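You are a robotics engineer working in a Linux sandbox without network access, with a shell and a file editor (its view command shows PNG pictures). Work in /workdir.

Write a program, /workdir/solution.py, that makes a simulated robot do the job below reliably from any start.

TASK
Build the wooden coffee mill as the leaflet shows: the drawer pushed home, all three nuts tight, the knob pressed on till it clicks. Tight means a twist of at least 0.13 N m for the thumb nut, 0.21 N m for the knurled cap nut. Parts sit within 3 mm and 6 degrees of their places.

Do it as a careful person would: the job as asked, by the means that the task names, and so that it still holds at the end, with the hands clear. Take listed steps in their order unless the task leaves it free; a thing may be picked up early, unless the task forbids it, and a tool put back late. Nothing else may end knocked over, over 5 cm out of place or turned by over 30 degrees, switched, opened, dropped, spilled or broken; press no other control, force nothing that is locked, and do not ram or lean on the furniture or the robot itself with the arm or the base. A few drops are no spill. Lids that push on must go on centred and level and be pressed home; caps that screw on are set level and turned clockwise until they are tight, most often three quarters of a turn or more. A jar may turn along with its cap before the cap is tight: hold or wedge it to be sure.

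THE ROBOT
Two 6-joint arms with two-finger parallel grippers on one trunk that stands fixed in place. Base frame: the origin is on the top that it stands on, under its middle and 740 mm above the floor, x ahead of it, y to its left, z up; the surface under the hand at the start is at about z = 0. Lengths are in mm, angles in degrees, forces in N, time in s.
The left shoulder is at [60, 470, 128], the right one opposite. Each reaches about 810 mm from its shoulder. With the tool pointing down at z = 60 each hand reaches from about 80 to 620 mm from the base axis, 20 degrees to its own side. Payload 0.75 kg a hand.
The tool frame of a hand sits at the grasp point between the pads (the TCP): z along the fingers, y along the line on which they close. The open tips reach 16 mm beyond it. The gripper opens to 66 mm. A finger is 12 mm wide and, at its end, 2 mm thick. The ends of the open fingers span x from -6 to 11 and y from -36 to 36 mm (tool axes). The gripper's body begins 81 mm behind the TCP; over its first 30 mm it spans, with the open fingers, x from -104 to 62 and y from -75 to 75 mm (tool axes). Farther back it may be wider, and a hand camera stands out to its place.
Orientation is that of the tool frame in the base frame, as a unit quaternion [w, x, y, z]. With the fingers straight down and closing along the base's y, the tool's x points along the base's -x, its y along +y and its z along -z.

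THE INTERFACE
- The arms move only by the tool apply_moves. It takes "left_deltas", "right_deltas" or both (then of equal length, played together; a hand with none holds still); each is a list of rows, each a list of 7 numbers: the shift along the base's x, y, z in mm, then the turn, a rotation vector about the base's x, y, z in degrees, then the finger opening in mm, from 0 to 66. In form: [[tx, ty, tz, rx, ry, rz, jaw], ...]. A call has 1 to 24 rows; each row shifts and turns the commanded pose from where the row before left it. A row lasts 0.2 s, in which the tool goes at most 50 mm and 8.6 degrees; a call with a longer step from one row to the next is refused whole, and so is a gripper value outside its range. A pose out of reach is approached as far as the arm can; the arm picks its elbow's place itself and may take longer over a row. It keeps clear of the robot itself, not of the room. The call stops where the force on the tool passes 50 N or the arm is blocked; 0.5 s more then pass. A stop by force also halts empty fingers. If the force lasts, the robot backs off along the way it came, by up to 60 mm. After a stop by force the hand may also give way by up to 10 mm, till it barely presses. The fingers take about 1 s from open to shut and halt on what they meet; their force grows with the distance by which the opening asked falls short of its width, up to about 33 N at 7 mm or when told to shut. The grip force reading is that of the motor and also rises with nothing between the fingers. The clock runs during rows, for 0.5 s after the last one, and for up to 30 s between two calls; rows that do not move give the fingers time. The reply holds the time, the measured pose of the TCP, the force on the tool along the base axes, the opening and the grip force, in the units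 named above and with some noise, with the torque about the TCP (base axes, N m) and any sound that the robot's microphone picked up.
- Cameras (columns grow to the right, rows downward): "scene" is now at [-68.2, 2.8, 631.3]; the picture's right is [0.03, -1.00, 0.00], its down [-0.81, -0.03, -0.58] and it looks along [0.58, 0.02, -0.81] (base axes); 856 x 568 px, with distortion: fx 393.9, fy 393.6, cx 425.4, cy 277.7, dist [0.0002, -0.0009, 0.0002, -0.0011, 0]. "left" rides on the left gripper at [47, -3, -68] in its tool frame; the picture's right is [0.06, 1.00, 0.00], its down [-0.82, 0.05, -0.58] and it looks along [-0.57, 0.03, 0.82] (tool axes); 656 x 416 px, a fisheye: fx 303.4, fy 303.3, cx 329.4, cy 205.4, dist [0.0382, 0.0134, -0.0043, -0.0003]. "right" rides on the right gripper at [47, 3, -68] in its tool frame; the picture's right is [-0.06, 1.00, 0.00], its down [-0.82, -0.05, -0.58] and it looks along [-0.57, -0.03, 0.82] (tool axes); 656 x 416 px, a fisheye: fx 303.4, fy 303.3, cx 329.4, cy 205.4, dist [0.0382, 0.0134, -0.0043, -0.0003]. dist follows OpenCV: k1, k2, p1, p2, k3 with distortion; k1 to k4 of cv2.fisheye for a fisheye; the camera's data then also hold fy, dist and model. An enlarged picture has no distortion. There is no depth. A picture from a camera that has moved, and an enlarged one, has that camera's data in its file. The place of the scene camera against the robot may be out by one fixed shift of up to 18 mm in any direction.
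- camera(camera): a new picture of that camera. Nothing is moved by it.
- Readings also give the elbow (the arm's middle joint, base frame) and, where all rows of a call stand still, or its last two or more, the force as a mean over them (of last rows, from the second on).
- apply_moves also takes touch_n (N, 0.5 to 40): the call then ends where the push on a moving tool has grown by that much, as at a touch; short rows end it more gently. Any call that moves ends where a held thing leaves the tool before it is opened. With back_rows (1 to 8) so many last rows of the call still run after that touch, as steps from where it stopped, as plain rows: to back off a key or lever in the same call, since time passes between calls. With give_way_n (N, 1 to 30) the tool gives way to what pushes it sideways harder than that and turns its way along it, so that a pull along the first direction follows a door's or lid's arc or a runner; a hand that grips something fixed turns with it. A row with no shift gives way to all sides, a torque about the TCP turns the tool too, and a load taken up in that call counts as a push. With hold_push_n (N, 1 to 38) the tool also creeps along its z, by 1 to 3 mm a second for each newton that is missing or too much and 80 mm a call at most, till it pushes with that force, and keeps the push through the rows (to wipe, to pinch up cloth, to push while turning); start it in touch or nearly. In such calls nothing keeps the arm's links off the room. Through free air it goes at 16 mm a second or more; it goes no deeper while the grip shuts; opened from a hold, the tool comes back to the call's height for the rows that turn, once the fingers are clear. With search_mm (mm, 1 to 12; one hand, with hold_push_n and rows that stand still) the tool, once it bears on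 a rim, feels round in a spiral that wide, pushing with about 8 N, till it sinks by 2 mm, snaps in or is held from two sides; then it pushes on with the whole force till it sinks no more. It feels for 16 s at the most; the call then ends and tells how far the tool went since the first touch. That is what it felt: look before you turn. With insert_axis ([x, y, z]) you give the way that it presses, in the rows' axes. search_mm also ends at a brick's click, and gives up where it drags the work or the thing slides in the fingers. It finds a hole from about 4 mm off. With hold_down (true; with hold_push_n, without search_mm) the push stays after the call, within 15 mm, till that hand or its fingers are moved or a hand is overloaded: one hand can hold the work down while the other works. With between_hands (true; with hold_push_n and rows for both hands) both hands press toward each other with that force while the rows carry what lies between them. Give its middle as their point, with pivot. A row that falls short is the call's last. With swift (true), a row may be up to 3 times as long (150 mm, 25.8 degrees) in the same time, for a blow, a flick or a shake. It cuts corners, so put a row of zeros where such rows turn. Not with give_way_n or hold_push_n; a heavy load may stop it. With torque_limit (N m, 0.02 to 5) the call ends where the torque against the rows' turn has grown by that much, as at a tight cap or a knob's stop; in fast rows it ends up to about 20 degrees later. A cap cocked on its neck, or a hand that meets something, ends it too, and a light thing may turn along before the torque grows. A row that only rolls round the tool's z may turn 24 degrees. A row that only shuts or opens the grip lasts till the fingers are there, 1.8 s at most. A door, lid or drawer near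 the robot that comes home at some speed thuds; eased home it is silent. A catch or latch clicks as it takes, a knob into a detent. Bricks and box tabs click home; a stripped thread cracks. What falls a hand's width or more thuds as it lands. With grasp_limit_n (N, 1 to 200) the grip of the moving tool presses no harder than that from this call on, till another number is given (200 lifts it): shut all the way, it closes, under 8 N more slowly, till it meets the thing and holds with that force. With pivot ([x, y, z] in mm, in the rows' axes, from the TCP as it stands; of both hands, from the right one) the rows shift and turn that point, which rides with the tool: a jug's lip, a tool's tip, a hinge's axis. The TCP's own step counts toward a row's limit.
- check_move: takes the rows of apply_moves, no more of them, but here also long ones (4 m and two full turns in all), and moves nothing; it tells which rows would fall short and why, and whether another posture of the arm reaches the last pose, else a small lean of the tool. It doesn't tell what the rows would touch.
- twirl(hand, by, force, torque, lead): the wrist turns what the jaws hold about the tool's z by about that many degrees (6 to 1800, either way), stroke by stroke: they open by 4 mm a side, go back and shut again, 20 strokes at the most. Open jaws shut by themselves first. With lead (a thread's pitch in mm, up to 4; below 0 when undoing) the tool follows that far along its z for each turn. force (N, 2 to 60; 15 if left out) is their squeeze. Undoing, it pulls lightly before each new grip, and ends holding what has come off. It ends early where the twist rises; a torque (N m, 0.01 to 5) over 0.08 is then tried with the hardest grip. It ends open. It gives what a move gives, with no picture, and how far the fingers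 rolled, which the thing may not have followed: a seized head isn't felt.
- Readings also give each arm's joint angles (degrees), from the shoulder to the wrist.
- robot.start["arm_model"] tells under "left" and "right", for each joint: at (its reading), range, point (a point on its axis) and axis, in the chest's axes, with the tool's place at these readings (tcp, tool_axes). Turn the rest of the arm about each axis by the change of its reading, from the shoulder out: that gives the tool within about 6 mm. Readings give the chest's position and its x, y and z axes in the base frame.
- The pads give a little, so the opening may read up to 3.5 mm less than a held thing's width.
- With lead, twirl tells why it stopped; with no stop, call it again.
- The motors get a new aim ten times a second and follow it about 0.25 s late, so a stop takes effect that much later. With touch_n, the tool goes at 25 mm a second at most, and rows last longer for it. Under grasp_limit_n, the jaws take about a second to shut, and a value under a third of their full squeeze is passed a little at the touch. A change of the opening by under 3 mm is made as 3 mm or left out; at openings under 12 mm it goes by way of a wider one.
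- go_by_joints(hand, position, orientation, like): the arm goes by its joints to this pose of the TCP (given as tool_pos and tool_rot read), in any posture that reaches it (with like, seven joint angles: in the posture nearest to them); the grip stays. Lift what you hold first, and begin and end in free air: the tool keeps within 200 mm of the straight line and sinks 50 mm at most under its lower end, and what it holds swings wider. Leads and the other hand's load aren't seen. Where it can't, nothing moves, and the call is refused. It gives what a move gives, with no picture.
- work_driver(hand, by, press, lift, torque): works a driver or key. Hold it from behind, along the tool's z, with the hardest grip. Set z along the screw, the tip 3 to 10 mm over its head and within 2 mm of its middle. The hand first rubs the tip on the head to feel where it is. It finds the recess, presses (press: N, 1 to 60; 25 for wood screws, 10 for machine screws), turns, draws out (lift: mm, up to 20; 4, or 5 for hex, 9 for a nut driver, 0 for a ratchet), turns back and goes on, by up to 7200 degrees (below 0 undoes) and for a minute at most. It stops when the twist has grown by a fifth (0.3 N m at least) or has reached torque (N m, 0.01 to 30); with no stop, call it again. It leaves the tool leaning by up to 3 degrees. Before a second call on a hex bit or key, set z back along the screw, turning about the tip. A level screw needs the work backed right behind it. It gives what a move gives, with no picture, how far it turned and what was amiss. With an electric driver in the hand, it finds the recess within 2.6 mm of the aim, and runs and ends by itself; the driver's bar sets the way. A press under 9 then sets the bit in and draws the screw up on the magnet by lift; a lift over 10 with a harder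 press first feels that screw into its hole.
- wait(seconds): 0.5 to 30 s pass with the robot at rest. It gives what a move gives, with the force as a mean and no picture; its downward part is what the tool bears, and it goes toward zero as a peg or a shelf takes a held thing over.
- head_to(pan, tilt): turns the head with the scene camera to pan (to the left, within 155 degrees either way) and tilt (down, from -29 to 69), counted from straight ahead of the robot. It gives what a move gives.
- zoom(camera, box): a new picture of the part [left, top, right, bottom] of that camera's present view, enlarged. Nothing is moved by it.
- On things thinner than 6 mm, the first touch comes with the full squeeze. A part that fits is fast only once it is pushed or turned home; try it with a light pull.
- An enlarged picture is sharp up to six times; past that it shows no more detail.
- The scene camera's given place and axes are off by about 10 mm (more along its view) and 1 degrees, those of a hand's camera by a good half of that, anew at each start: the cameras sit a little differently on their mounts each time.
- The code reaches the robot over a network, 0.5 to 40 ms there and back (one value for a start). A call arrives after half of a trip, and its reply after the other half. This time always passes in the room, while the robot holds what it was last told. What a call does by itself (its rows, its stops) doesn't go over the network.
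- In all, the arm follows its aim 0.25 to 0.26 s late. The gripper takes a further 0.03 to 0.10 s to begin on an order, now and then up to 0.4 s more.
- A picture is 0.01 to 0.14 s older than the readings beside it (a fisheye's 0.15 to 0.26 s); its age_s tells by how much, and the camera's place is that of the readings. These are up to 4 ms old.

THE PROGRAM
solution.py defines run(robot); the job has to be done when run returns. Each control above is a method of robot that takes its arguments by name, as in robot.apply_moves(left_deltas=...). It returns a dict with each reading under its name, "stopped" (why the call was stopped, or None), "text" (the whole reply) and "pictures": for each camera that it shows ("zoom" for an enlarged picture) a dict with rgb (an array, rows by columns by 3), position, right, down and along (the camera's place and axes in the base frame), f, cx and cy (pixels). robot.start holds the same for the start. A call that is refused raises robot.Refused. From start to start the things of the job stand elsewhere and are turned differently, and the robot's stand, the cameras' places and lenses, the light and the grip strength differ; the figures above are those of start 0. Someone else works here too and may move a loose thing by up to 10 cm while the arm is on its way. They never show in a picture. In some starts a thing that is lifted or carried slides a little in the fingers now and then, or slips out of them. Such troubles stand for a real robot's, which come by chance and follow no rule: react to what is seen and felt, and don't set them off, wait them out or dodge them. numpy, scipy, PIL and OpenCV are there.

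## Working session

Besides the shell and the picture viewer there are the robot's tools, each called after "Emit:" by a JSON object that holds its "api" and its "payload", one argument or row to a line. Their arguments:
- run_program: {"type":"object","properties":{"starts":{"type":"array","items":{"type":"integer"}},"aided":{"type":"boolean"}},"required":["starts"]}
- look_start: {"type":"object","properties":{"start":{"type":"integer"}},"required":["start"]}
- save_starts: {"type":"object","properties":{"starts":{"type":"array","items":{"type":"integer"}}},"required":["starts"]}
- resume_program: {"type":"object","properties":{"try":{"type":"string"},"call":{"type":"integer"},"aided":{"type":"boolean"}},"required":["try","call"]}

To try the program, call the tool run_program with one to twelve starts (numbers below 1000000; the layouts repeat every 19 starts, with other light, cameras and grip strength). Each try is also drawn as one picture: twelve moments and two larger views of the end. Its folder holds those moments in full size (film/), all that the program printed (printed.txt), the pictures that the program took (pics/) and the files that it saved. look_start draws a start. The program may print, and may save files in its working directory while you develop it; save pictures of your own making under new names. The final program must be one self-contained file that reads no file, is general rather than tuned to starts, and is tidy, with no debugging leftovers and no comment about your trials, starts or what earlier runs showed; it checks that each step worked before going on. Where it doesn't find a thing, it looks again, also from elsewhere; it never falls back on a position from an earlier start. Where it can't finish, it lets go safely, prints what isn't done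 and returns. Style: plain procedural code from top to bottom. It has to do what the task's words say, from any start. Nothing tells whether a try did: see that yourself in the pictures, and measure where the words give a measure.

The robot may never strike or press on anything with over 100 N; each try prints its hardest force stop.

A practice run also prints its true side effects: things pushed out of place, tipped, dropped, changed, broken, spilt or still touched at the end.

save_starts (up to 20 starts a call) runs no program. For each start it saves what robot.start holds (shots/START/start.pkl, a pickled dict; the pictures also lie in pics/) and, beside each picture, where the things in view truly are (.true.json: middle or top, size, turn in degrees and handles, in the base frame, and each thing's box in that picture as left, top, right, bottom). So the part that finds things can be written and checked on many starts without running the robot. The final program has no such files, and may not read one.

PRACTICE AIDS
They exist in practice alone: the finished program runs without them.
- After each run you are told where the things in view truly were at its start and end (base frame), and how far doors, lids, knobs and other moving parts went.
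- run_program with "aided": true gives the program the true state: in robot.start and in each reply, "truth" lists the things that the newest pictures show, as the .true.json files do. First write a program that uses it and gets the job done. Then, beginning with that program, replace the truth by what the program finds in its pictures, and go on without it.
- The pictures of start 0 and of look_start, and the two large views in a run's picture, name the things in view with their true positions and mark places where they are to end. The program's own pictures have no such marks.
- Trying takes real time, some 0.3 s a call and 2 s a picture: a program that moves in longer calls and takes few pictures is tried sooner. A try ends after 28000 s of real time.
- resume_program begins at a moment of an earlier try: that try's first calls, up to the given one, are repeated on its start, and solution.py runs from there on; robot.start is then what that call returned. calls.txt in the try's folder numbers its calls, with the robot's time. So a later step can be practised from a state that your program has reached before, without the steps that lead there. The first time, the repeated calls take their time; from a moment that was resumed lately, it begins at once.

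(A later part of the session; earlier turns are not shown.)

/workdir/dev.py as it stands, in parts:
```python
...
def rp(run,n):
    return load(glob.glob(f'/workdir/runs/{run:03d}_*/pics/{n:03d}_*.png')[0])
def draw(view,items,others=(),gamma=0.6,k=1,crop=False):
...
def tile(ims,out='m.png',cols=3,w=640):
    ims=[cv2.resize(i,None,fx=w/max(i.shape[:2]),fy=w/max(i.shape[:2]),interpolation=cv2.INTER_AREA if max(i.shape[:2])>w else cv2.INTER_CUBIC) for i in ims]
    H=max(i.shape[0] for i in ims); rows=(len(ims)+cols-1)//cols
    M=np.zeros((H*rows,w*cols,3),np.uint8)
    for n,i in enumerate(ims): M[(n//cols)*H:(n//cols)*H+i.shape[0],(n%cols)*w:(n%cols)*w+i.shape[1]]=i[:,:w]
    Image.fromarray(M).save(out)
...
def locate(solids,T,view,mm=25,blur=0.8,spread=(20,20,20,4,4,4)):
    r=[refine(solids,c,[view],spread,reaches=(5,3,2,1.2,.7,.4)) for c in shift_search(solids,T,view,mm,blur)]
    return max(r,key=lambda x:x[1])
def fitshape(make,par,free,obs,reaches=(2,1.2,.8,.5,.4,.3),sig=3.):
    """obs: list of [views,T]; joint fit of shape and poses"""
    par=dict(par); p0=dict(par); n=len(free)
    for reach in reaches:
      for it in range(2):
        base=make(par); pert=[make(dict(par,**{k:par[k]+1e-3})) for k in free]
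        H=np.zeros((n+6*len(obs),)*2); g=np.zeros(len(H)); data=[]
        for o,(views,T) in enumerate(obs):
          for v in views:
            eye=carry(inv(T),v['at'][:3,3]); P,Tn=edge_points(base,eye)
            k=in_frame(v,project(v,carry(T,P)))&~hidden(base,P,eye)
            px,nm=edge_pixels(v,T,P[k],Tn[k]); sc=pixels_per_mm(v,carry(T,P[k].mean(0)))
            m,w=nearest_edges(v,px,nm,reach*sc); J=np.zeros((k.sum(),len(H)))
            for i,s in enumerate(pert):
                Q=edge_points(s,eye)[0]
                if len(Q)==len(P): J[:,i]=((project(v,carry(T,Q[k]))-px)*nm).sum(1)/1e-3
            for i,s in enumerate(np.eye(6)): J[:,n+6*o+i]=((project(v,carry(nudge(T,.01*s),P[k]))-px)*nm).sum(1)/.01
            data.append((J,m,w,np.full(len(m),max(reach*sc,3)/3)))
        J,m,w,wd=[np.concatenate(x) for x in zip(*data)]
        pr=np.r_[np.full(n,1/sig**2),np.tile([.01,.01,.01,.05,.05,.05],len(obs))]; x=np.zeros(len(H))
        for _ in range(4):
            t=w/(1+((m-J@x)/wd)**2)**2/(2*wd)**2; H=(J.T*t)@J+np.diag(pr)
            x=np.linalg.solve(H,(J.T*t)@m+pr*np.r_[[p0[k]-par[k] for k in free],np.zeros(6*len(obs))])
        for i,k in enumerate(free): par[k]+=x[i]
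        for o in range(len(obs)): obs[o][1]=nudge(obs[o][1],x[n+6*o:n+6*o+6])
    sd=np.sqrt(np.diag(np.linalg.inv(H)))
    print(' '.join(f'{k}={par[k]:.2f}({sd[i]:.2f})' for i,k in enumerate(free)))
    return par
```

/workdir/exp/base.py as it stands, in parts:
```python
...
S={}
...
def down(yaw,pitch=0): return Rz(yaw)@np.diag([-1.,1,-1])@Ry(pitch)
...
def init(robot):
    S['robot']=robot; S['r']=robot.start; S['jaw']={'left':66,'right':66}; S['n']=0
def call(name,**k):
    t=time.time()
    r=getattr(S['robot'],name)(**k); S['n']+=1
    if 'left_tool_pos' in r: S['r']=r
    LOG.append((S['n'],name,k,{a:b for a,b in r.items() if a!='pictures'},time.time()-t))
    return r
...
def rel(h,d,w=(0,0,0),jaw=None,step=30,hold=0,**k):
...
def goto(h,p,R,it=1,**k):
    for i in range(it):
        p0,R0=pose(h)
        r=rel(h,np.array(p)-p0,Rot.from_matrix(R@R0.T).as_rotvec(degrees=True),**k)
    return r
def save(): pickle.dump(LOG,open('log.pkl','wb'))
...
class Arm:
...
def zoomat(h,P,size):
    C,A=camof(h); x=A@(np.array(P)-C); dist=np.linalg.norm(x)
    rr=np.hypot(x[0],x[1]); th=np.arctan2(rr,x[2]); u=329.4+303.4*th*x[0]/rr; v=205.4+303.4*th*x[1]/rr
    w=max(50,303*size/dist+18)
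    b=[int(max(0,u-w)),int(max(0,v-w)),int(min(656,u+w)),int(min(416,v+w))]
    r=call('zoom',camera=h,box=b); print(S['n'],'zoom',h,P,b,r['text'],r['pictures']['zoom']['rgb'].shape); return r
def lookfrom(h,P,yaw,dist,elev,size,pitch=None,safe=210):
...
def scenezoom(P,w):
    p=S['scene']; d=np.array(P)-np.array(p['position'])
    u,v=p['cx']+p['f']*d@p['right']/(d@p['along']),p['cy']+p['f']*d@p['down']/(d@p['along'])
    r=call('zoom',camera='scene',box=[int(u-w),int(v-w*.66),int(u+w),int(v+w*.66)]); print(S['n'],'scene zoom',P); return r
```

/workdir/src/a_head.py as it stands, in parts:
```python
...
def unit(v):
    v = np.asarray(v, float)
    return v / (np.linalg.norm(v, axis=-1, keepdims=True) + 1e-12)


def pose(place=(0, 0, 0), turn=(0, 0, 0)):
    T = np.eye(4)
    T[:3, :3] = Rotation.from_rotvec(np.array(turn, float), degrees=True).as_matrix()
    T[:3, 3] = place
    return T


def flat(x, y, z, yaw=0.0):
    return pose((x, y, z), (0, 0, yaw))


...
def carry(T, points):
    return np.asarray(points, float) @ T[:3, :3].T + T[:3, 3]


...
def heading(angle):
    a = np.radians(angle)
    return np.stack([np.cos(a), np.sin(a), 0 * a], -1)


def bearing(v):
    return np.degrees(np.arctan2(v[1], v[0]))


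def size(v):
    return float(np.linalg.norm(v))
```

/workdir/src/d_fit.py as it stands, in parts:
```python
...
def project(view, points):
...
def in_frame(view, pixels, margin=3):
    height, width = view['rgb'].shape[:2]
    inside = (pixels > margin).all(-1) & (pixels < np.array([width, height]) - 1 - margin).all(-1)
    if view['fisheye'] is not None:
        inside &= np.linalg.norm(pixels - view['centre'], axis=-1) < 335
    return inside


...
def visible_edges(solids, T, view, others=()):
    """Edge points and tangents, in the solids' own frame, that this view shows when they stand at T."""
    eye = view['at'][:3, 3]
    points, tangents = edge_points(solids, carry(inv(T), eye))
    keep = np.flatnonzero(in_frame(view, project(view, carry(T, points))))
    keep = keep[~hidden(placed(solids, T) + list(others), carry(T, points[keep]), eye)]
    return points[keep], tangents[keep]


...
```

View /workdir/m.png

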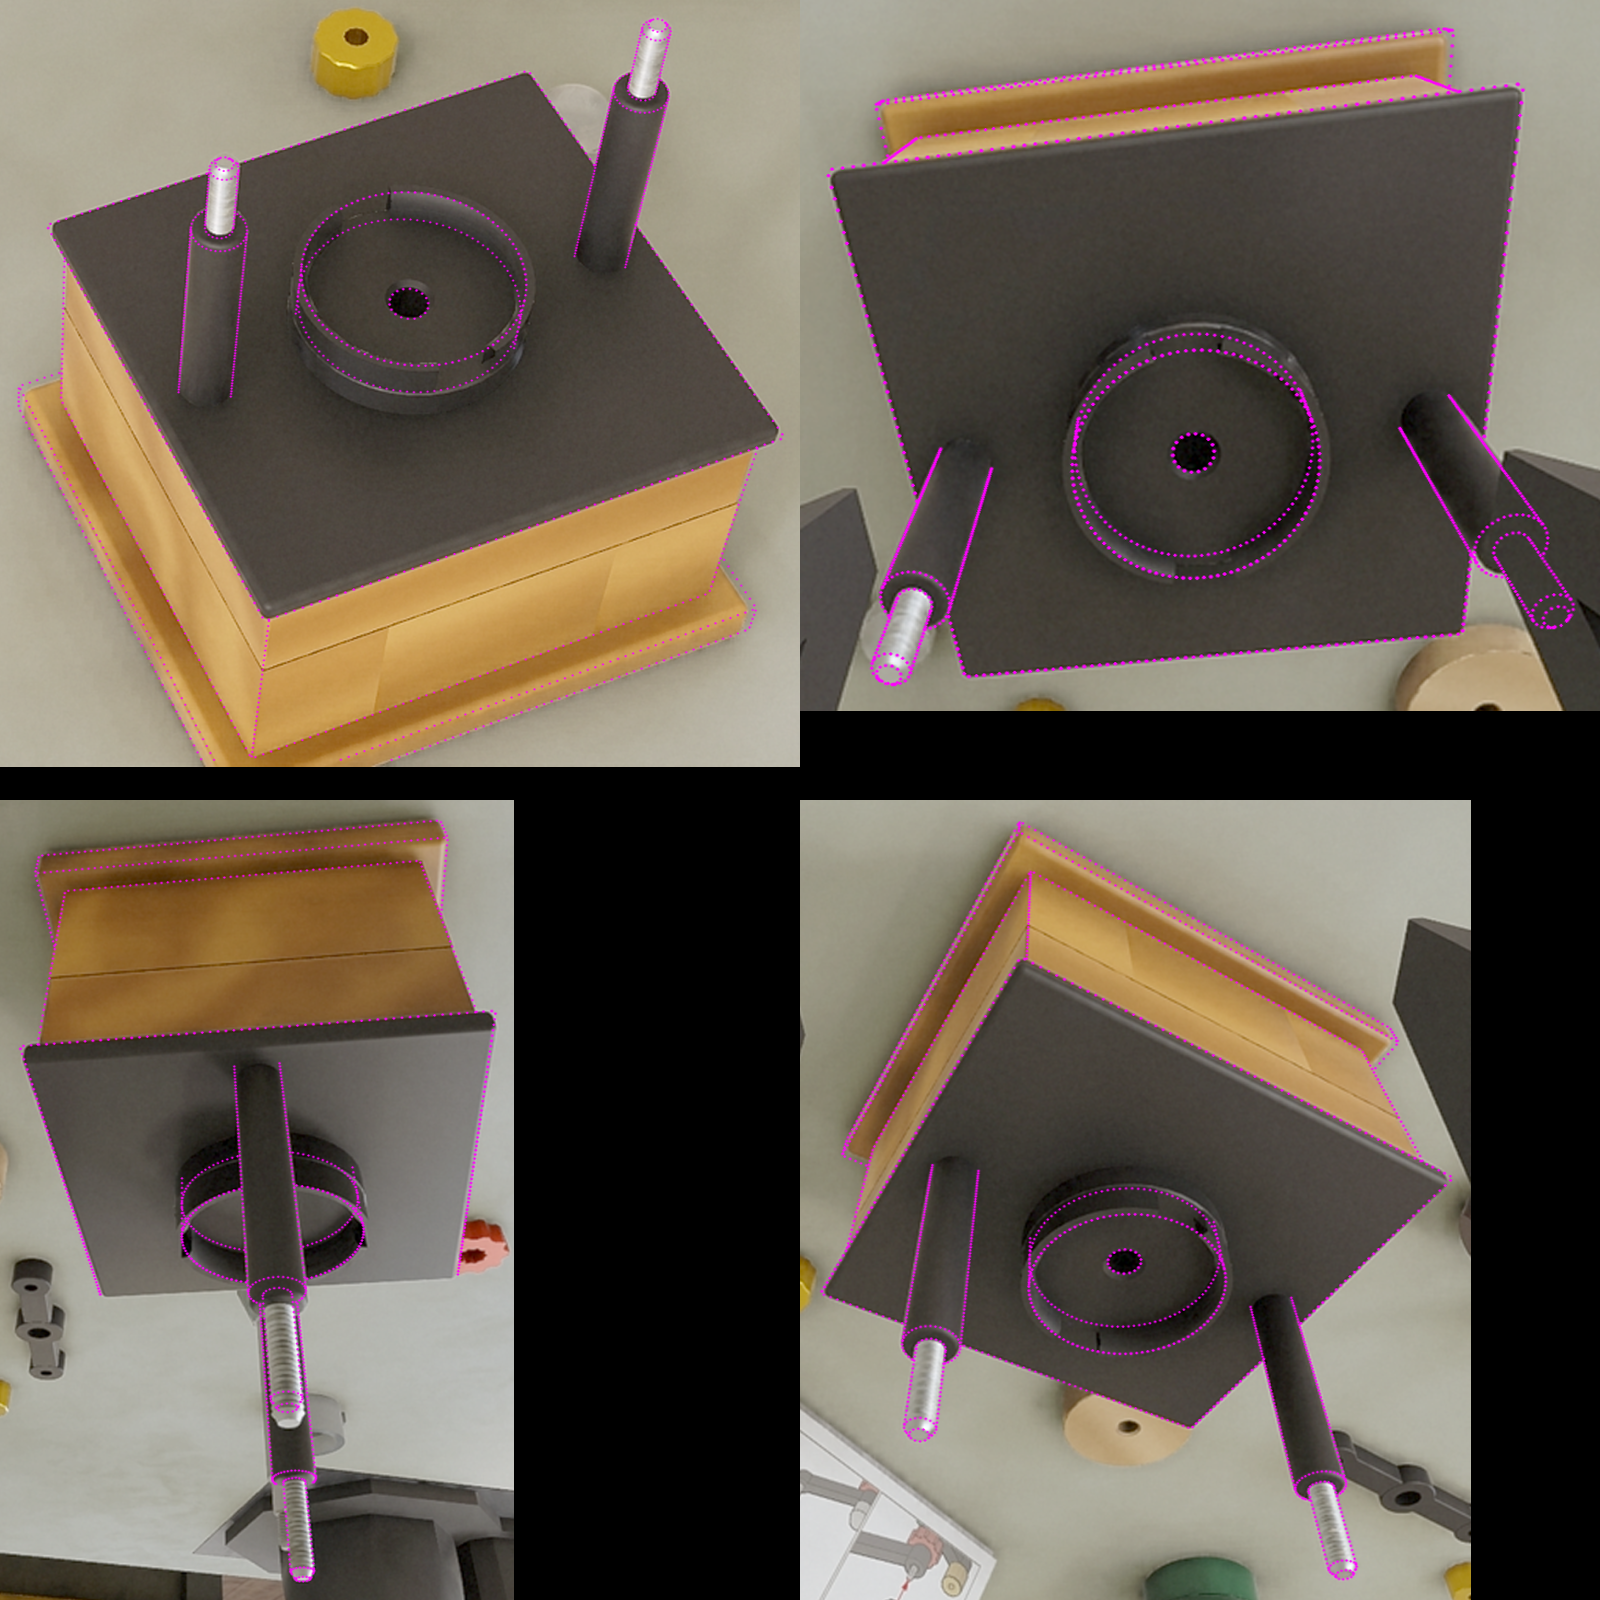

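```bash
cd /workdir; cat > src/b_shapes.py <<'E'

# ---------------------------------------------------------------- solids, their edges, and what hides them
# An edge point is a row of 13 numbers: place, tangent, the normals of the two faces that meet, fillet radius.

CELL = 0.2


def outline_mask(outline, holes=()):
    """A flat shape as a grid of cells, shrunk a little so that a solid does not hide its own edges."""
    low = outline.min(0) - 1
    mask = np.zeros(np.ceil((outline.max(0) + 1 - low) / CELL).astype(int)[::-1], np.uint8)
    for shape, value in [(outline, 1)] + [(hole, 0) for hole in holes]:
        cv2.fillPoly(mask, [np.round((shape - low) / CELL * 16).astype(np.int32)], value, shift=4)
    return cv2.erode(mask, np.ones((3, 3), np.uint8)) > 0, low


def straight_edge(a, b, face1, face2, fillet, spacing):
    n = int(size(b - a) / spacing + 0.63)
    points = a + (np.arange(n)[:, None] + 0.5) / max(n, 1) * (b - a)
    return np.hstack([points, np.tile(np.r_[unit(b - a), face1, face2, fillet], (n, 1))])


def side_normals(shape):
    """The outward normal of each side of a counter-clockwise shape."""
    sides = unit(np.roll(shape, -1, 0) - shape)
    return np.c_[sides[:, 1], -sides[:, 0]]


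def polygon(radii, count, start=0.0, at=(0, 0)):
    """Corners round a point; the radii repeat count times."""
    radii = np.tile(radii, count)
    return heading(start + np.arange(len(radii)) * 360 / len(radii))[:, :2] * radii[:, None] + at


def lathe(corners, at=np.eye(4), spacing=1.0):
    """A turned solid from its corners (radius, height and, if any, fillet), counter-clockwise."""
    corners = np.array([(*corner, 0)[:3] for corner in corners], float)
    profile, normals, edges = corners[:, :2], side_normals(corners[:, :2]), []
    for i, (r, z, fillet) in enumerate(corners):
        if r > 0:
            n = max(10, int(2 * np.pi * r / spacing + 0.63))
            out = heading(np.arange(n) * 360 / n)
            faces = [out * nr + Z * nz for nr, nz in (normals[i - 1], normals[i])]
            edges.append(np.hstack([out * r + Z * z, np.cross(Z, out), *faces, np.full((n, 1), fillet)]))
    radius = profile[:, 0].max()
    return dict(at=at, edges=np.vstack(edges), profile=profile, spacing=spacing,
                mask=outline_mask(np.where(profile[:, :1] > 0, profile, profile - [1, 0])),
                low=np.array([-radius, -radius, profile[:, 1].min()]),
                high=np.array([radius, radius, profile[:, 1].max()]))


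def prism(outline, z0, z1, at=np.eye(4), holes=(), fillet=0.0, spacing=1.0):
    """An upright solid on a counter-clockwise outline."""
    outline, holes, edges = np.array(outline, float), [np.array(hole, float)[::-1] for hole in holes], []
    for shape in [outline] + holes:
        normals = np.pad(side_normals(shape), ((0, 0), (0, 1)))
        for i, (a, b) in enumerate(zip(shape, np.roll(shape, -1, 0))):
            edges += [straight_edge(np.r_[a, z0], np.r_[b, z0], normals[i], -Z, fillet, spacing),
                      straight_edge(np.r_[a, z1], np.r_[b, z1], normals[i], Z, fillet, spacing),
                      straight_edge(np.r_[a, z0], np.r_[a, z1], normals[i - 1], normals[i], fillet, spacing)]
    return dict(at=at, edges=np.vstack(edges), mask=outline_mask(outline, holes),
                low=np.r_[outline.min(0), z0], high=np.r_[outline.max(0), z1])


def rectangle(x0, x1, y0, y1):
    return [(x0, y0), (x1, y0), (x1, y1), (x0, y1)]


def box(x0, x1, y0, y1, z0, z1, **options):
    return prism(rectangle(x0, x1, y0, y1), z0, z1, **options)


def placed(solids, T):
    return [dict(solid, at=T @ solid['at']) for solid in solids]


def flanks(solid, eye):
    """The lines along which a turned solid curves out of sight."""
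    lines = []
    profile = solid['profile']
    for (r0, z0), (r1, z1) in zip(profile, np.roll(profile, -1, 0)):
        if z1 - z0 > 0.01 and r0 + r1 > 0:
            c = (r0 + (r1 - r0) / (z1 - z0) * (eye[2] - z0)) / (size(eye[:2]) + 1e-9)
            if abs(c) < 0.99:
                for side in (-1, 1):
                    out = heading(bearing(eye) + side * np.degrees(np.arccos(c)))
                    lines.append(straight_edge(out * r0 + Z * z0, out * r1 + Z * z1, unit(eye), -unit(eye), 0,
                                               solid['spacing']))
    return lines


def edge_points(solids, eye):
    """For each edge point: its corner, where it shows on its fillet, its tangent, and whether it can show."""
    out = []
    for solid in solids:
        at = solid['at']
        own_eye = carry(inv(at), eye)
        rows = np.vstack([solid['edges']] + (flanks(solid, own_eye) if 'profile' in solid else []))
        corner, tangent, face1, face2, fillet = np.split(rows, [3, 6, 9, 12], 1)
        sight = own_eye - corner
        front1, front2 = (face1 * sight).sum(1) > 0, (face2 * sight).sum(1) > 0
        graze = unit(np.cross(tangent, sight))
        graze *= np.sign((graze * (face1 + face2)).sum(1, keepdims=True))
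        inset = (face1 + face2) / np.maximum(1 + (face1 * face2).sum(1, keepdims=True), 0.1)
        shown = corner + fillet * (np.where((front1 != front2)[:, None], graze, unit(face1 + face2)) - inset)
        shows = (front1 != front2) | (front1 & (fillet[:, 0] < 0.55))
        out.append((carry(at, corner), carry(at, shown), tangent @ at[:3, :3].T, shows))
    return [np.concatenate(column) for column in zip(*out)]


def hidden(solids, points, eye):
    """Which of the points have a solid between them and the eye."""
    out = np.zeros(len(points), bool)
    for solid in solids:
        back = inv(solid['at'])
        start = carry(back, points)
        way = carry(back, eye) - start
        way[np.abs(way) < 1e-9] = 1e-9
        a, b = (solid['low'] + 0.15 - start) / way, (solid['high'] - 0.15 - start) / way
        enter, leave = np.maximum(np.minimum(a, b).max(1), 0), np.minimum(np.maximum(a, b).min(1), 1)
        rays = np.flatnonzero((leave > enter) & ~out)
        if len(rays):
            share = enter[rays, None] + (leave - enter)[rays, None] * np.linspace(0, 1, 28)
            p = start[rays, None] + share[..., None] * way[rays, None]
            if 'profile' in solid:
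                p = np.stack([np.hypot(p[..., 0], p[..., 1]), p[..., 2]], -1)
            mask, low = solid['mask']
            cell = np.clip(np.round((p[..., :2] - low) / CELL).astype(int), 0, np.array(mask.shape[::-1]) - 1)
            out[rays] = mask[cell[..., 1], cell[..., 0]].any(1)
    return out

E
python3 - <<'E'
import re
s=open('src/d_fit.py').read()
s=s.replace('''    points, tangents = edge_points(solids, carry(inv(T), eye))
    keep = np.flatnonzero(in_frame(view, project(view, carry(T, points))))
    keep = keep[~hidden(placed(solids, T) + list(others), carry(T, points[keep]), eye)]
''','''    corners, points, tangents, shows = edge_points(solids, carry(inv(T), eye))
    keep = np.flatnonzero(shows & in_frame(view, project(view, carry(T, points))))
    keep = keep[~hidden(placed(solids, T) + list(others), carry(T, corners[keep]), eye)]
''')
open('src/d_fit.py','w').write(s)
s=open('dev.py').read()
s=s.replace('''P,Tn=edge_points(base,eye)
            k=in_frame(v,project(v,carry(T,P)))&~hidden(base,P,eye)''','''Cn,P,Tn,sh=edge_points(base,eye)
            k=sh&in_frame(v,project(v,carry(T,P)))&~hidden(base,Cn,eye)''').replace("Q=edge_points(s,eye)[0]","Q=edge_points(s,eye)[1]").replace("J[:,i]=((project(v,carry(T,Q[k]))-px)*nm).sum(1)/1e-3","J[:,i]=np.clip(((project(v,carry(T,Q[k]))-px)*nm).sum(1)/1e-3,-2*sc,2*sc)")
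open('dev.py','w').write(s)
E
cat > g1.py <<'E'
from dev import *
def case(p):
    g=type('P',(),p)
    s=[box(-68,68,-64,64,0,g.bh,spacing=2,fillet=g.bf),box(-g.wx,g.wx,-g.wy,g.wy,g.bh,g.t0,spacing=2),box(-g.tx,g.tx,-g.ty,g.ty,g.t0,g.t1,spacing=2,fillet=g.tf),
       lathe([(g.hr,g.t1),(g.so,g.t1),(g.so,g.s1),(g.si+g.sc,g.s1),(g.si,g.s1-g.sc2),(g.si,g.s0),(g.hr+g.hc,g.s0),(g.hr,g.s0-g.hc)],spacing=1.5)]
    for x in (-g.px,g.px): s.append(lathe([(0,g.t1),(g.pr,g.t1),(g.pr,g.p1,1),(g.sr,g.p1),(g.sr,g.top-1.5),(g.st,g.top),(0,g.top)],flat(x,0,0)))
    return s
par=dict(bh=10,bf=2,wx=60,wy=56,t0=72,t1=76,tf=1.5,tx=64,ty=60,hr=4.2,hc=1,so=27.3,si=23,sc=1.7,sc2=2.5,s0=84,s1=92.5,px=50,pr=6,p1=133,sr=2.9,st=1.9,top=156)
if __name__=='__main__':
    T0=flat(362,-84,0,114)
    vs=[[rp(4,102)],[rp(3,88)],[rp(4,113),rp(4,114)],[rp(4,120),rp(4,121)]]
    obs=[]
    for v in vs:
        T,sc,_=locate(case(par),T0,v[0],30,1.5); print(gap(T0,T),sc); obs.append([v,T])
    par=fitshape(case,par,[k for k in par if k!='top'],obs,reaches=(2,1.5,1.2,.8,.6,.4))
    for o in obs: print(gap(T0,o[1]))
    tile([draw(o[0][-1],[(case(par),o[1])],crop=True,k=2,gamma=.45) for o in obs],cols=2,w=800)
E
time python3 g1.py
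```

```text
[  6.82 -15.77   1.8   -1.46   1.57  -0.79] 0.2673256160602893
[-4.08 10.7  -2.09 -0.03  0.31  2.98] 0.27959529441018893
[-14.6   -1.75  -4.26  -0.44  -0.59   2.88] 0.2788724844905534
[-10.18   9.29  -1.37  -1.46   0.2    2.93] 0.31572832909576376
bh=11.95(0.37) bf=3.93(0.66) wx=59.87(0.11) wy=55.90(0.11) t0=73.83(0.22) t1=80.22(0.20) tf=2.36(0.38) tx=62.80(0.13) ty=58.87(0.13) hr=4.28(0.09) hc=1.25(0.12) so=26.82(0.07) si=23.30(0.08) sc=1.45(0.08) sc2=2.03(0.15) s0=88.15(0.16) s1=96.05(0.12) px=50.02(0.11) pr=5.80(0.02) p1=136.17(0.11) sr=2.93(0.04) st=2.01(0.08)
[  8.07 -15.83  -1.26  -1.5    0.46  -0.91]
[-3.8  10.1  -4.12 -0.23  0.13  2.97]
[-13.01  -3.76  -6.15  -0.59  -0.88   2.99]
[-10.02   9.74  -3.88  -0.43  -0.11   2.99]
real	0m8.678s
user	0m9.786s
sys	0m0.317s
```

View /workdir/m.png

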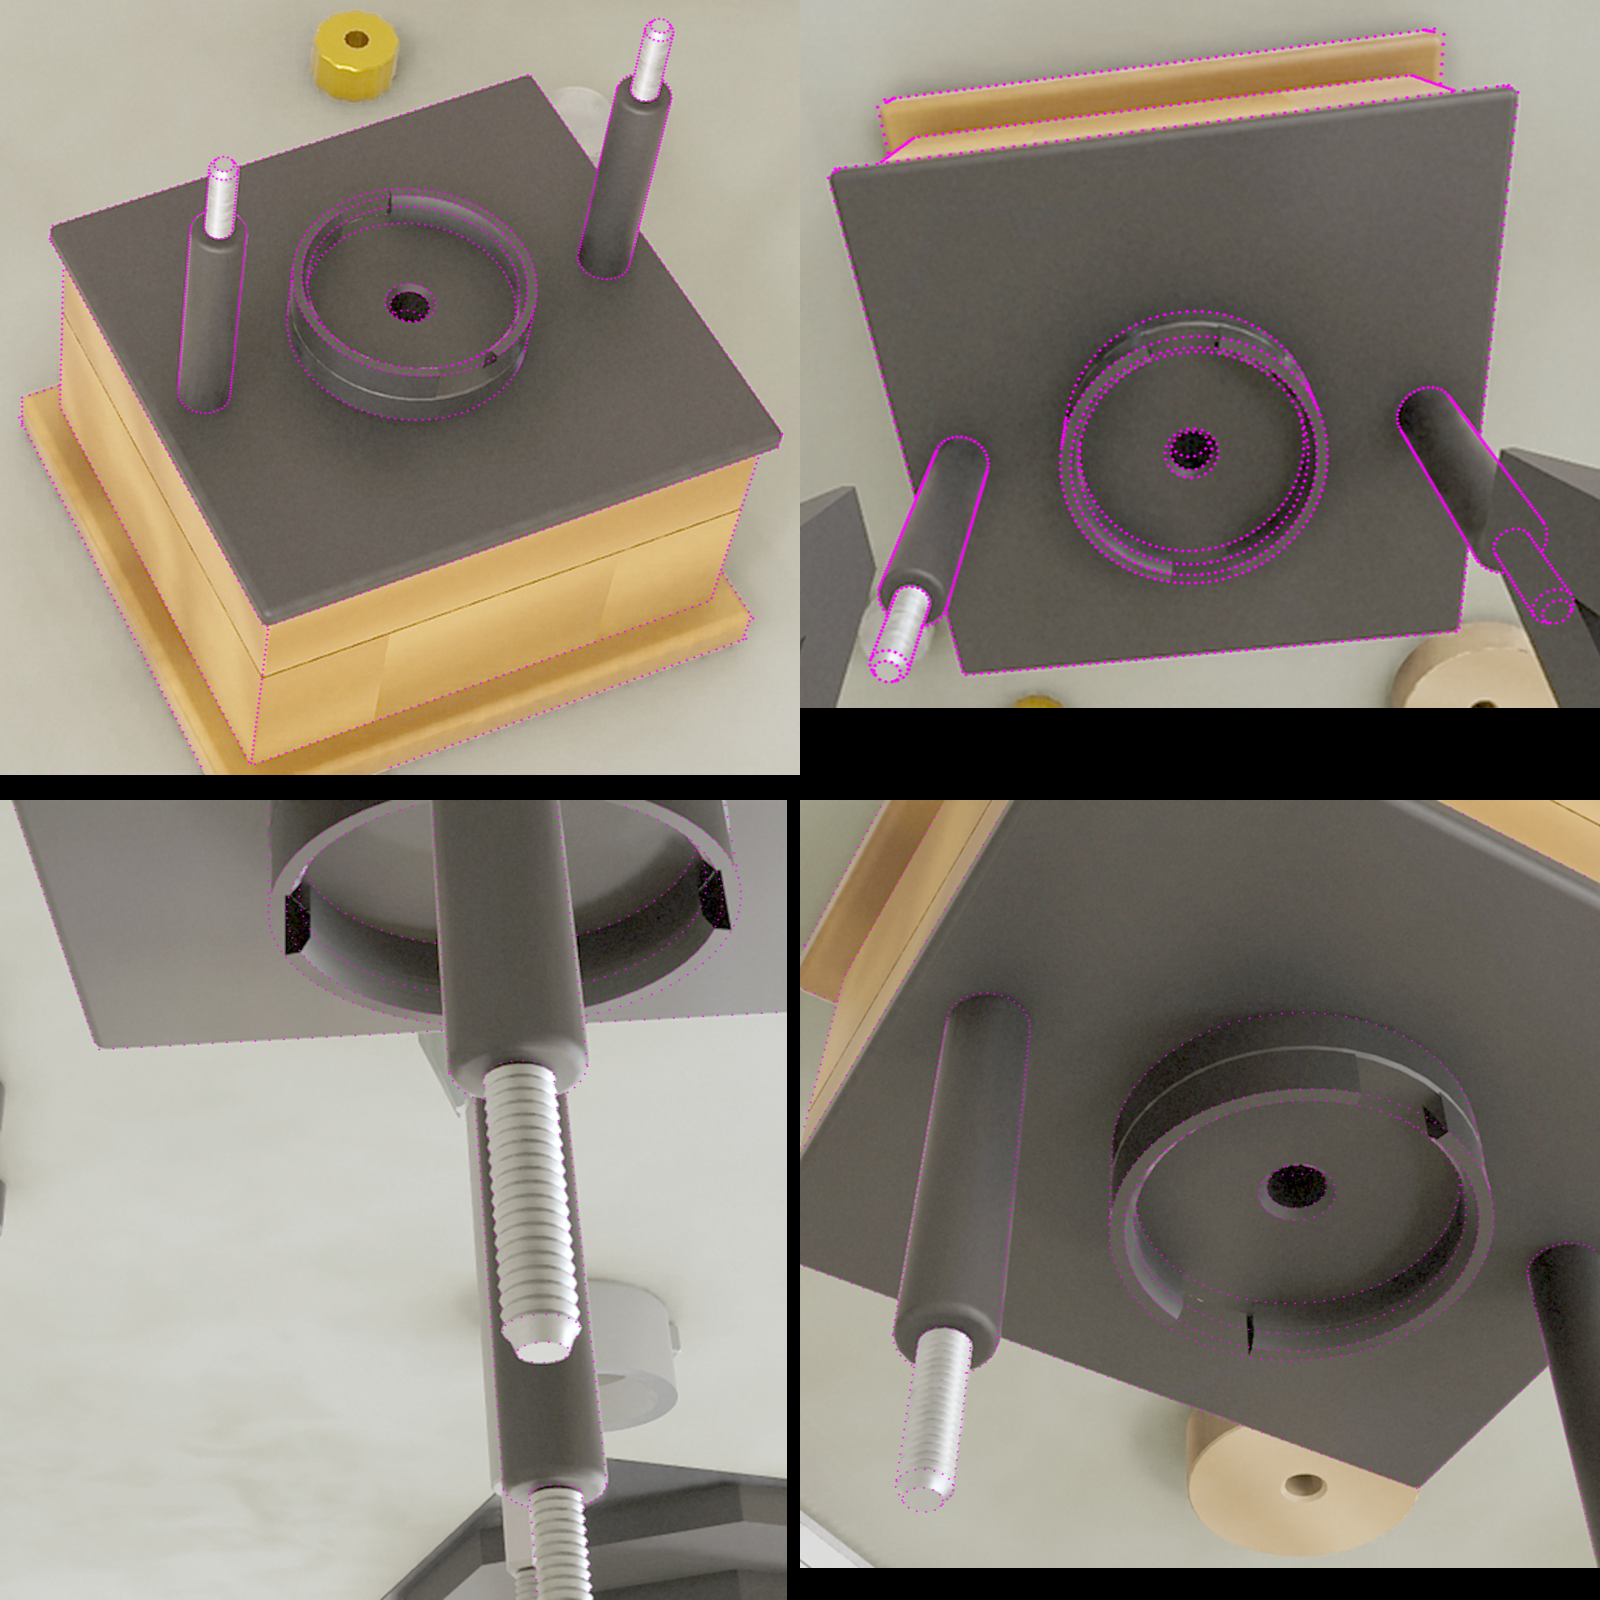

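```bash
cd /workdir; cat > g2.py <<'E'
from dev import *
def P(p): return type('P',(),p)
def shaft(p):
    g=P(p)
    return [lathe([(0,0),(4,0),(4,g.c0),(15,g.c0),(g.cr,g.c1),(g.r,g.c1),(g.r,g.b1,.5),(0,g.b1)]),
            prism(polygon([g.hx],6,g.ha),g.b1,g.h1),lathe([(0,g.h1),(g.hx*.9,g.h1),(g.sr+.4,g.h2),(g.sr,g.h2),(g.sr,109.5),(2,111),(0,111)])]
def ring(p):
    g=P(p)
    return [lathe([(g.rb,0),(g.ro,0),(g.ro,g.h),(g.rt,g.h),(g.ri,g.z1),(g.ri,g.z0)])]+[box(-g.lw,g.lw,a,b,g.l0,g.l1,fillet=.5) for a,b in((21,g.ly),(-g.ly,-21))]
def hopper(p):
    g=P(p)
    return [lathe([(g.ib,0),(g.rb,0),(g.rb,g.z0),(g.ro,g.z1),(g.ro,g.h,.8),(g.ri,g.h),(g.ri,g.y1),(g.ib,g.y0)],spacing=1.5)]
def bridge(p):
    g=P(p)
    return [lathe([(g.ci,0),(g.co,0,.8),(g.co,g.h,.8),(g.ci,g.h)])]+[lathe([(g.ei,0),(g.eo,0,.8),(g.eo,g.eh,.8),(g.ei,g.eh)],flat(x,0,0)) for x in(-50,50)]+[box(a,b,-g.w,g.w,g.b0,g.bh,fillet=.8) for a,b in((-44,-9),(9,44))]
def collar(p):
    g=P(p); return [lathe([(g.ri,g.ci),(g.ri+g.ci,0),(g.ro-g.co,0),(g.ro,g.co),(g.ro,g.h-g.co),(g.ro-g.co,g.h),(g.ri+g.ci,g.h),(g.ri,g.h-g.ci)],spacing=.7)]
def wheel(p):
    g=P(p); 
    o=np.array([heading(36*k+a+g.a)[:2]*r for k in range(10) for a,r in((-g.aw,g.ro),(g.aw,g.ro),(18,g.rv))])
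    return [prism(o,0,g.h,holes=[polygon([g.ho,g.hi],12,g.ha)],fillet=.3,spacing=.7)]
def nut(p):
    g=P(p); return [prism(polygon([g.ro,g.rv],12,g.a),0,g.h,holes=[polygon([g.ri],16)],fillet=.3,spacing=.7)]
def crank(p):
    g=P(p)
    return [lathe([(g.hx,0),(g.ro,0,.8),(g.ro,g.h,.8),(g.hx+.5,g.h,1)]),prism(polygon([g.hx+1.5],6,30),0,g.h,holes=[polygon([g.hx],6,30)],spacing=.7),box(9,g.L-6,-g.w,g.w,g.b0,g.b1,fillet=.8),
      lathe([(0,g.e0),(g.er,g.e0,.8),(g.er,g.e1,.8),(g.pr,g.e1),(g.pr,g.top-1),(g.pr-1,g.top),(0,g.top)],flat(g.L,0,0))]
def knob(p):
    g=P(p); return [lathe([(g.hr,12),(g.hr,1),(g.hr+1,0),(g.r-.7,0),(g.r,.7),(g.r,g.z0),(g.R,g.z1,3),(g.R,g.z2,1),(g.rt,g.h),(0,g.h),(0,12)])]
def drawer(p):
    g=P(p)
    return [prism(rectangle(-g.w,g.w,0,g.L),g.z0,g.h,holes=[rectangle(-g.w+g.t,g.w-g.t,g.t2,g.L-g.t)],spacing=1.5,fillet=.3),box(-g.w+1,g.w-1,1,g.L-1,g.z0,g.fl,spacing=1.5),box(-g.fw,g.fw,-g.ft,0,0,g.fh,fillet=1,spacing=1.5),
      lathe([(0,g.ft),(g.nr,g.ft),(g.nr,g.k0),(g.kr,g.k1),(g.kr,g.k2,1),(0,g.k2)],pose((0,0,g.kz),(90,0,0)))]
def go(make,par,fixed,T0,vs,mm=25,blur=.8,reaches=(3,2,1.2,.8,.5,.4,.3),spread=(15,15,15,2,2,4)):
    print('--',make.__name__); obs=[]
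    for v in vs:
        T,sc,_=locate(make(par),T0,v[0],mm,blur,spread); obs.append([v,T])
    par=fitshape(make,par,[k for k in par if k not in fixed],obs,reaches=reaches)
    for o in obs: print(gap(T0,o[1]))
    return [draw(v,[(make(par),o[1])],crop=True,k=2,gamma=.6) for o in obs for v in o[0]]
if __name__=='__main__':
  ims=[]
  ims+=go(shaft,dict(c0=8,cr=8,c1=26,r=6,b1=84,hx=4.9,ha=0,h1=98,h2=99.5,sr=2.9),[],flat(281,112,0,138),[[rp(4,161),rp(4,162),rp(4,163)],[rp(4,103)]])
  ims+=go(ring,dict(rb=17,ro=22,h=19,rt=17,ri=12.5,z1=12,z0=6,lw=4,ly=26.5,l0=1,l1=7),['ro','rb'],flat(194,269,0,91),[[rp(4,181)],[rp(3,132)]])
  ims+=go(hopper,dict(ib=27,rb=30,z0=20,ro=38,z1=29,h=50,ri=35,y1=30,y0=22),['ro'],flat(511,220,0,0),[[rp(4,169)],[rp(3,139)],[rp(4,104)]])
  ims+=go(bridge,dict(ci=6.5,co=12.5,h=10,ei=3.6,eo=9,eh=9,w=6,b0=0,bh=8),[],flat(380,194,0,107),[[rp(4,175)],[rp(3,146)],[rp(4,107)]])
  tile(ims,cols=4,w=480)
E
time python3 g2.py
```

```text
-- shaft
c0=7.10(0.69) cr=7.90(0.12) c1=25.05(0.49) r=5.92(0.04) b1=84.66(0.44) hx=5.21(0.07) ha=-0.09(2.34) h1=98.94(0.18) h2=99.55(0.17) sr=2.92(0.07)
[ 1.55  6.26 -3.2   3.09 -1.61 -8.63]
[  9.41 -15.24  -3.33  -1.83   1.55  -3.23]
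-- ring
h=18.13(0.12) rt=17.20(0.04) ri=12.18(0.05) z1=11.39(0.13) z0=5.73(0.34) lw=3.76(0.19) ly=25.07(0.09) l0=0.87(0.24) l1=6.53(0.21)
[-0.5  15.43 -1.66  3.47 -0.15 -2.4 ]
[ 3.03  6.5   2.95  3.41 -1.03 -2.53]
-- hopper
ib=26.99(0.08) rb=30.26(0.11) z0=18.53(0.15) z1=28.51(0.16) h=48.29(0.16) ri=34.87(0.05) y1=28.76(0.16) y0=18.75(0.24)
[-7.2   2.62 -4.77  3.69  0.43 -0.81]
[-3.52  9.31  0.44  4.12  0.17  0.75]
[ -0.37 -22.69   4.14  -1.45   0.36  -1.  ]
-- bridge
ci=6.34(0.12) co=12.90(0.11) h=10.15(0.27) ei=3.44(0.09) eo=9.85(0.09) eh=10.24(0.24) w=6.80(0.22) b0=0.16(0.38) bh=9.96(0.34)
[ 3.45  1.89 -1.25  3.56  0.12 -1.86]
[ 1.26  3.58 -5.1   3.83  0.52 -1.81]
[ 11.9  -16.94  -8.96  -1.43   0.03  -1.06]
real	0m7.355s
user	0m7.875s
sys	0m0.204s
```

View /workdir/m.png

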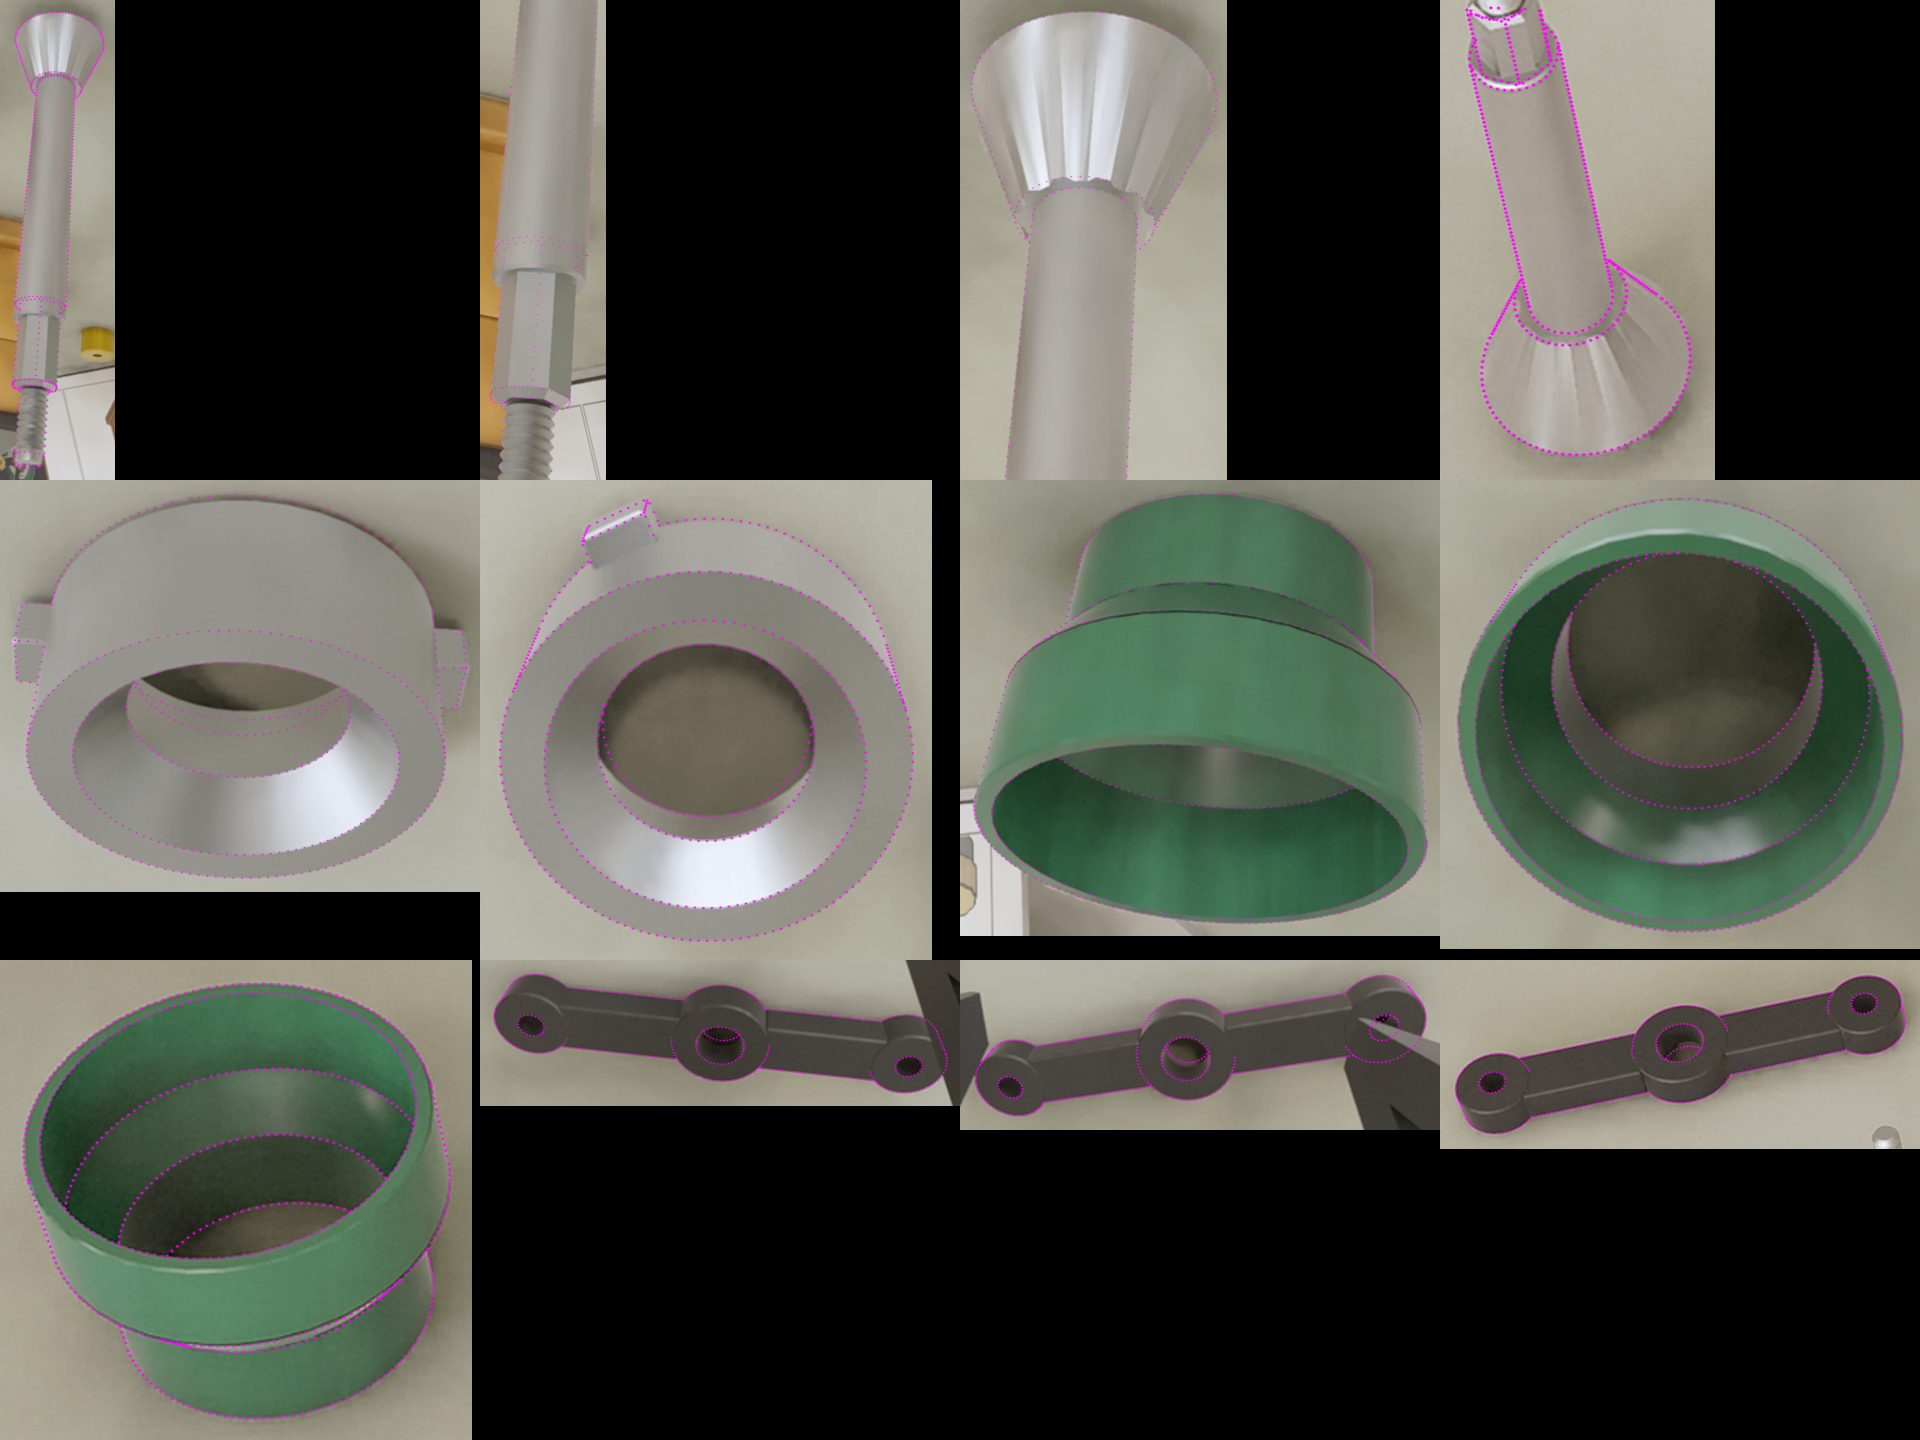

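```bash
cd /workdir; cat > exp/e4.py <<'E'
def run(robot):
    init(robot)
    TT=robot.start['truth']; T={t['name']:t['centre'] for t in TT}
    goto('right',[300,-420,250],down(0)); goto('left',[300,420,250],down(0))
    S['scene']=call('camera',camera='scene')['pictures']['scene']
    for t in TT:
        if t['name'] not in('leaflet','shaft block'): print(t['name']); scenezoom(t['centre'],90 if 'case' in t['name'] else 70)
    C=np.array(T['mill case']); tall=[np.array(T[k]) for k in('mill case','burr shaft')]
    rng=np.random.default_rng(1)
    for h,sg in(('right',-1),('left',1)):
        for jaw in (66,44,22,8):
            rel(h,[0,0,0],jaw=jaw,hold=6)
            call('zoom',camera=h,box=[180,100,480,400]); print(S['n'],'finger',h,S['r'][h+'_finger_gap'])
        rel(h,[0,0,0],jaw=66,hold=5)
        sh=np.array([60,470*sg]); a=Arm(robot.start,h)
        u=(sh-C[:2])/np.linalg.norm(sh-C[:2]); y0=np.degrees(np.arctan2(-u[1],-u[0]))
        p=np.r_[C[:2]+u*(40 if h=='right' else 70),225]
        goto(h,p,down(y0))
        for dy in (0,40,80,120,80,40,0,-40,-80,-120,-80,-40,0):
            goto(h,p,down(y0+dy),hold=2); zoomat(h,C,130)
        n=0
        while n<26:
            p=np.array([rng.uniform(100,480),sg*rng.uniform(-100,400),rng.choice([70,100,150,230])])
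            r=np.linalg.norm(p[:2]-sh); d=np.linalg.norm(p[:2]-C[:2])
            if r<230 or r>520 or d>380 or (p[2]<200 and (d<190 or np.linalg.norm(p[:2]-tall[1][:2])<140 or np.linalg.norm(p[:2]-T['mill hopper'][:2])<60)) or np.linalg.norm(p[:2])<170 or p[0]>420: continue
            yaw=np.degrees(np.arctan2(*(C[:2]-p[:2])[::-1]))+rng.uniform(-12,12)
            rad=np.degrees(np.arctan2(*(p[:2]-sh)[::-1]))
            if abs((yaw-rad+180)%360-180)>130: continue
            R=down(yaw,rng.choice([0,0,0,20,30]) if d>150 else 0)
            p0,R0=pose(h)
            goto(h,[p0[0],p0[1],220],R0); 
            y1=np.degrees(np.arctan2(-R0[1,0],-R0[0,0]))
            goto(h,[(p[0]+p0[0])/2,(p[1]+p0[1])/2,220],down(rad))
            goto(h,[p[0],p[1],220],R); goto(h,p,R,hold=2); n+=1
            try: zoomat(h,C,130)
            except robot.Refused as e: print(e)
        p0,R0=pose(h); goto(h,[p0[0],p0[1],230],R0); goto(h,[300,420*sg,250],down(0))
    h='right'
    lookfrom(h,[235,-25,35],12,150,42,60,pitch=0) if False else None
    lookfrom(h,T['knurled cap nut'],60,130,38,18); lookfrom(h,T['knurled cap nut'],90,110,60,18)
    lookfrom(h,[245,-27,35],25,190,35,70,pitch=10)
    save()
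E
cat exp/base.py exp/e4.py > solution.py
```

```text
(no output)
```

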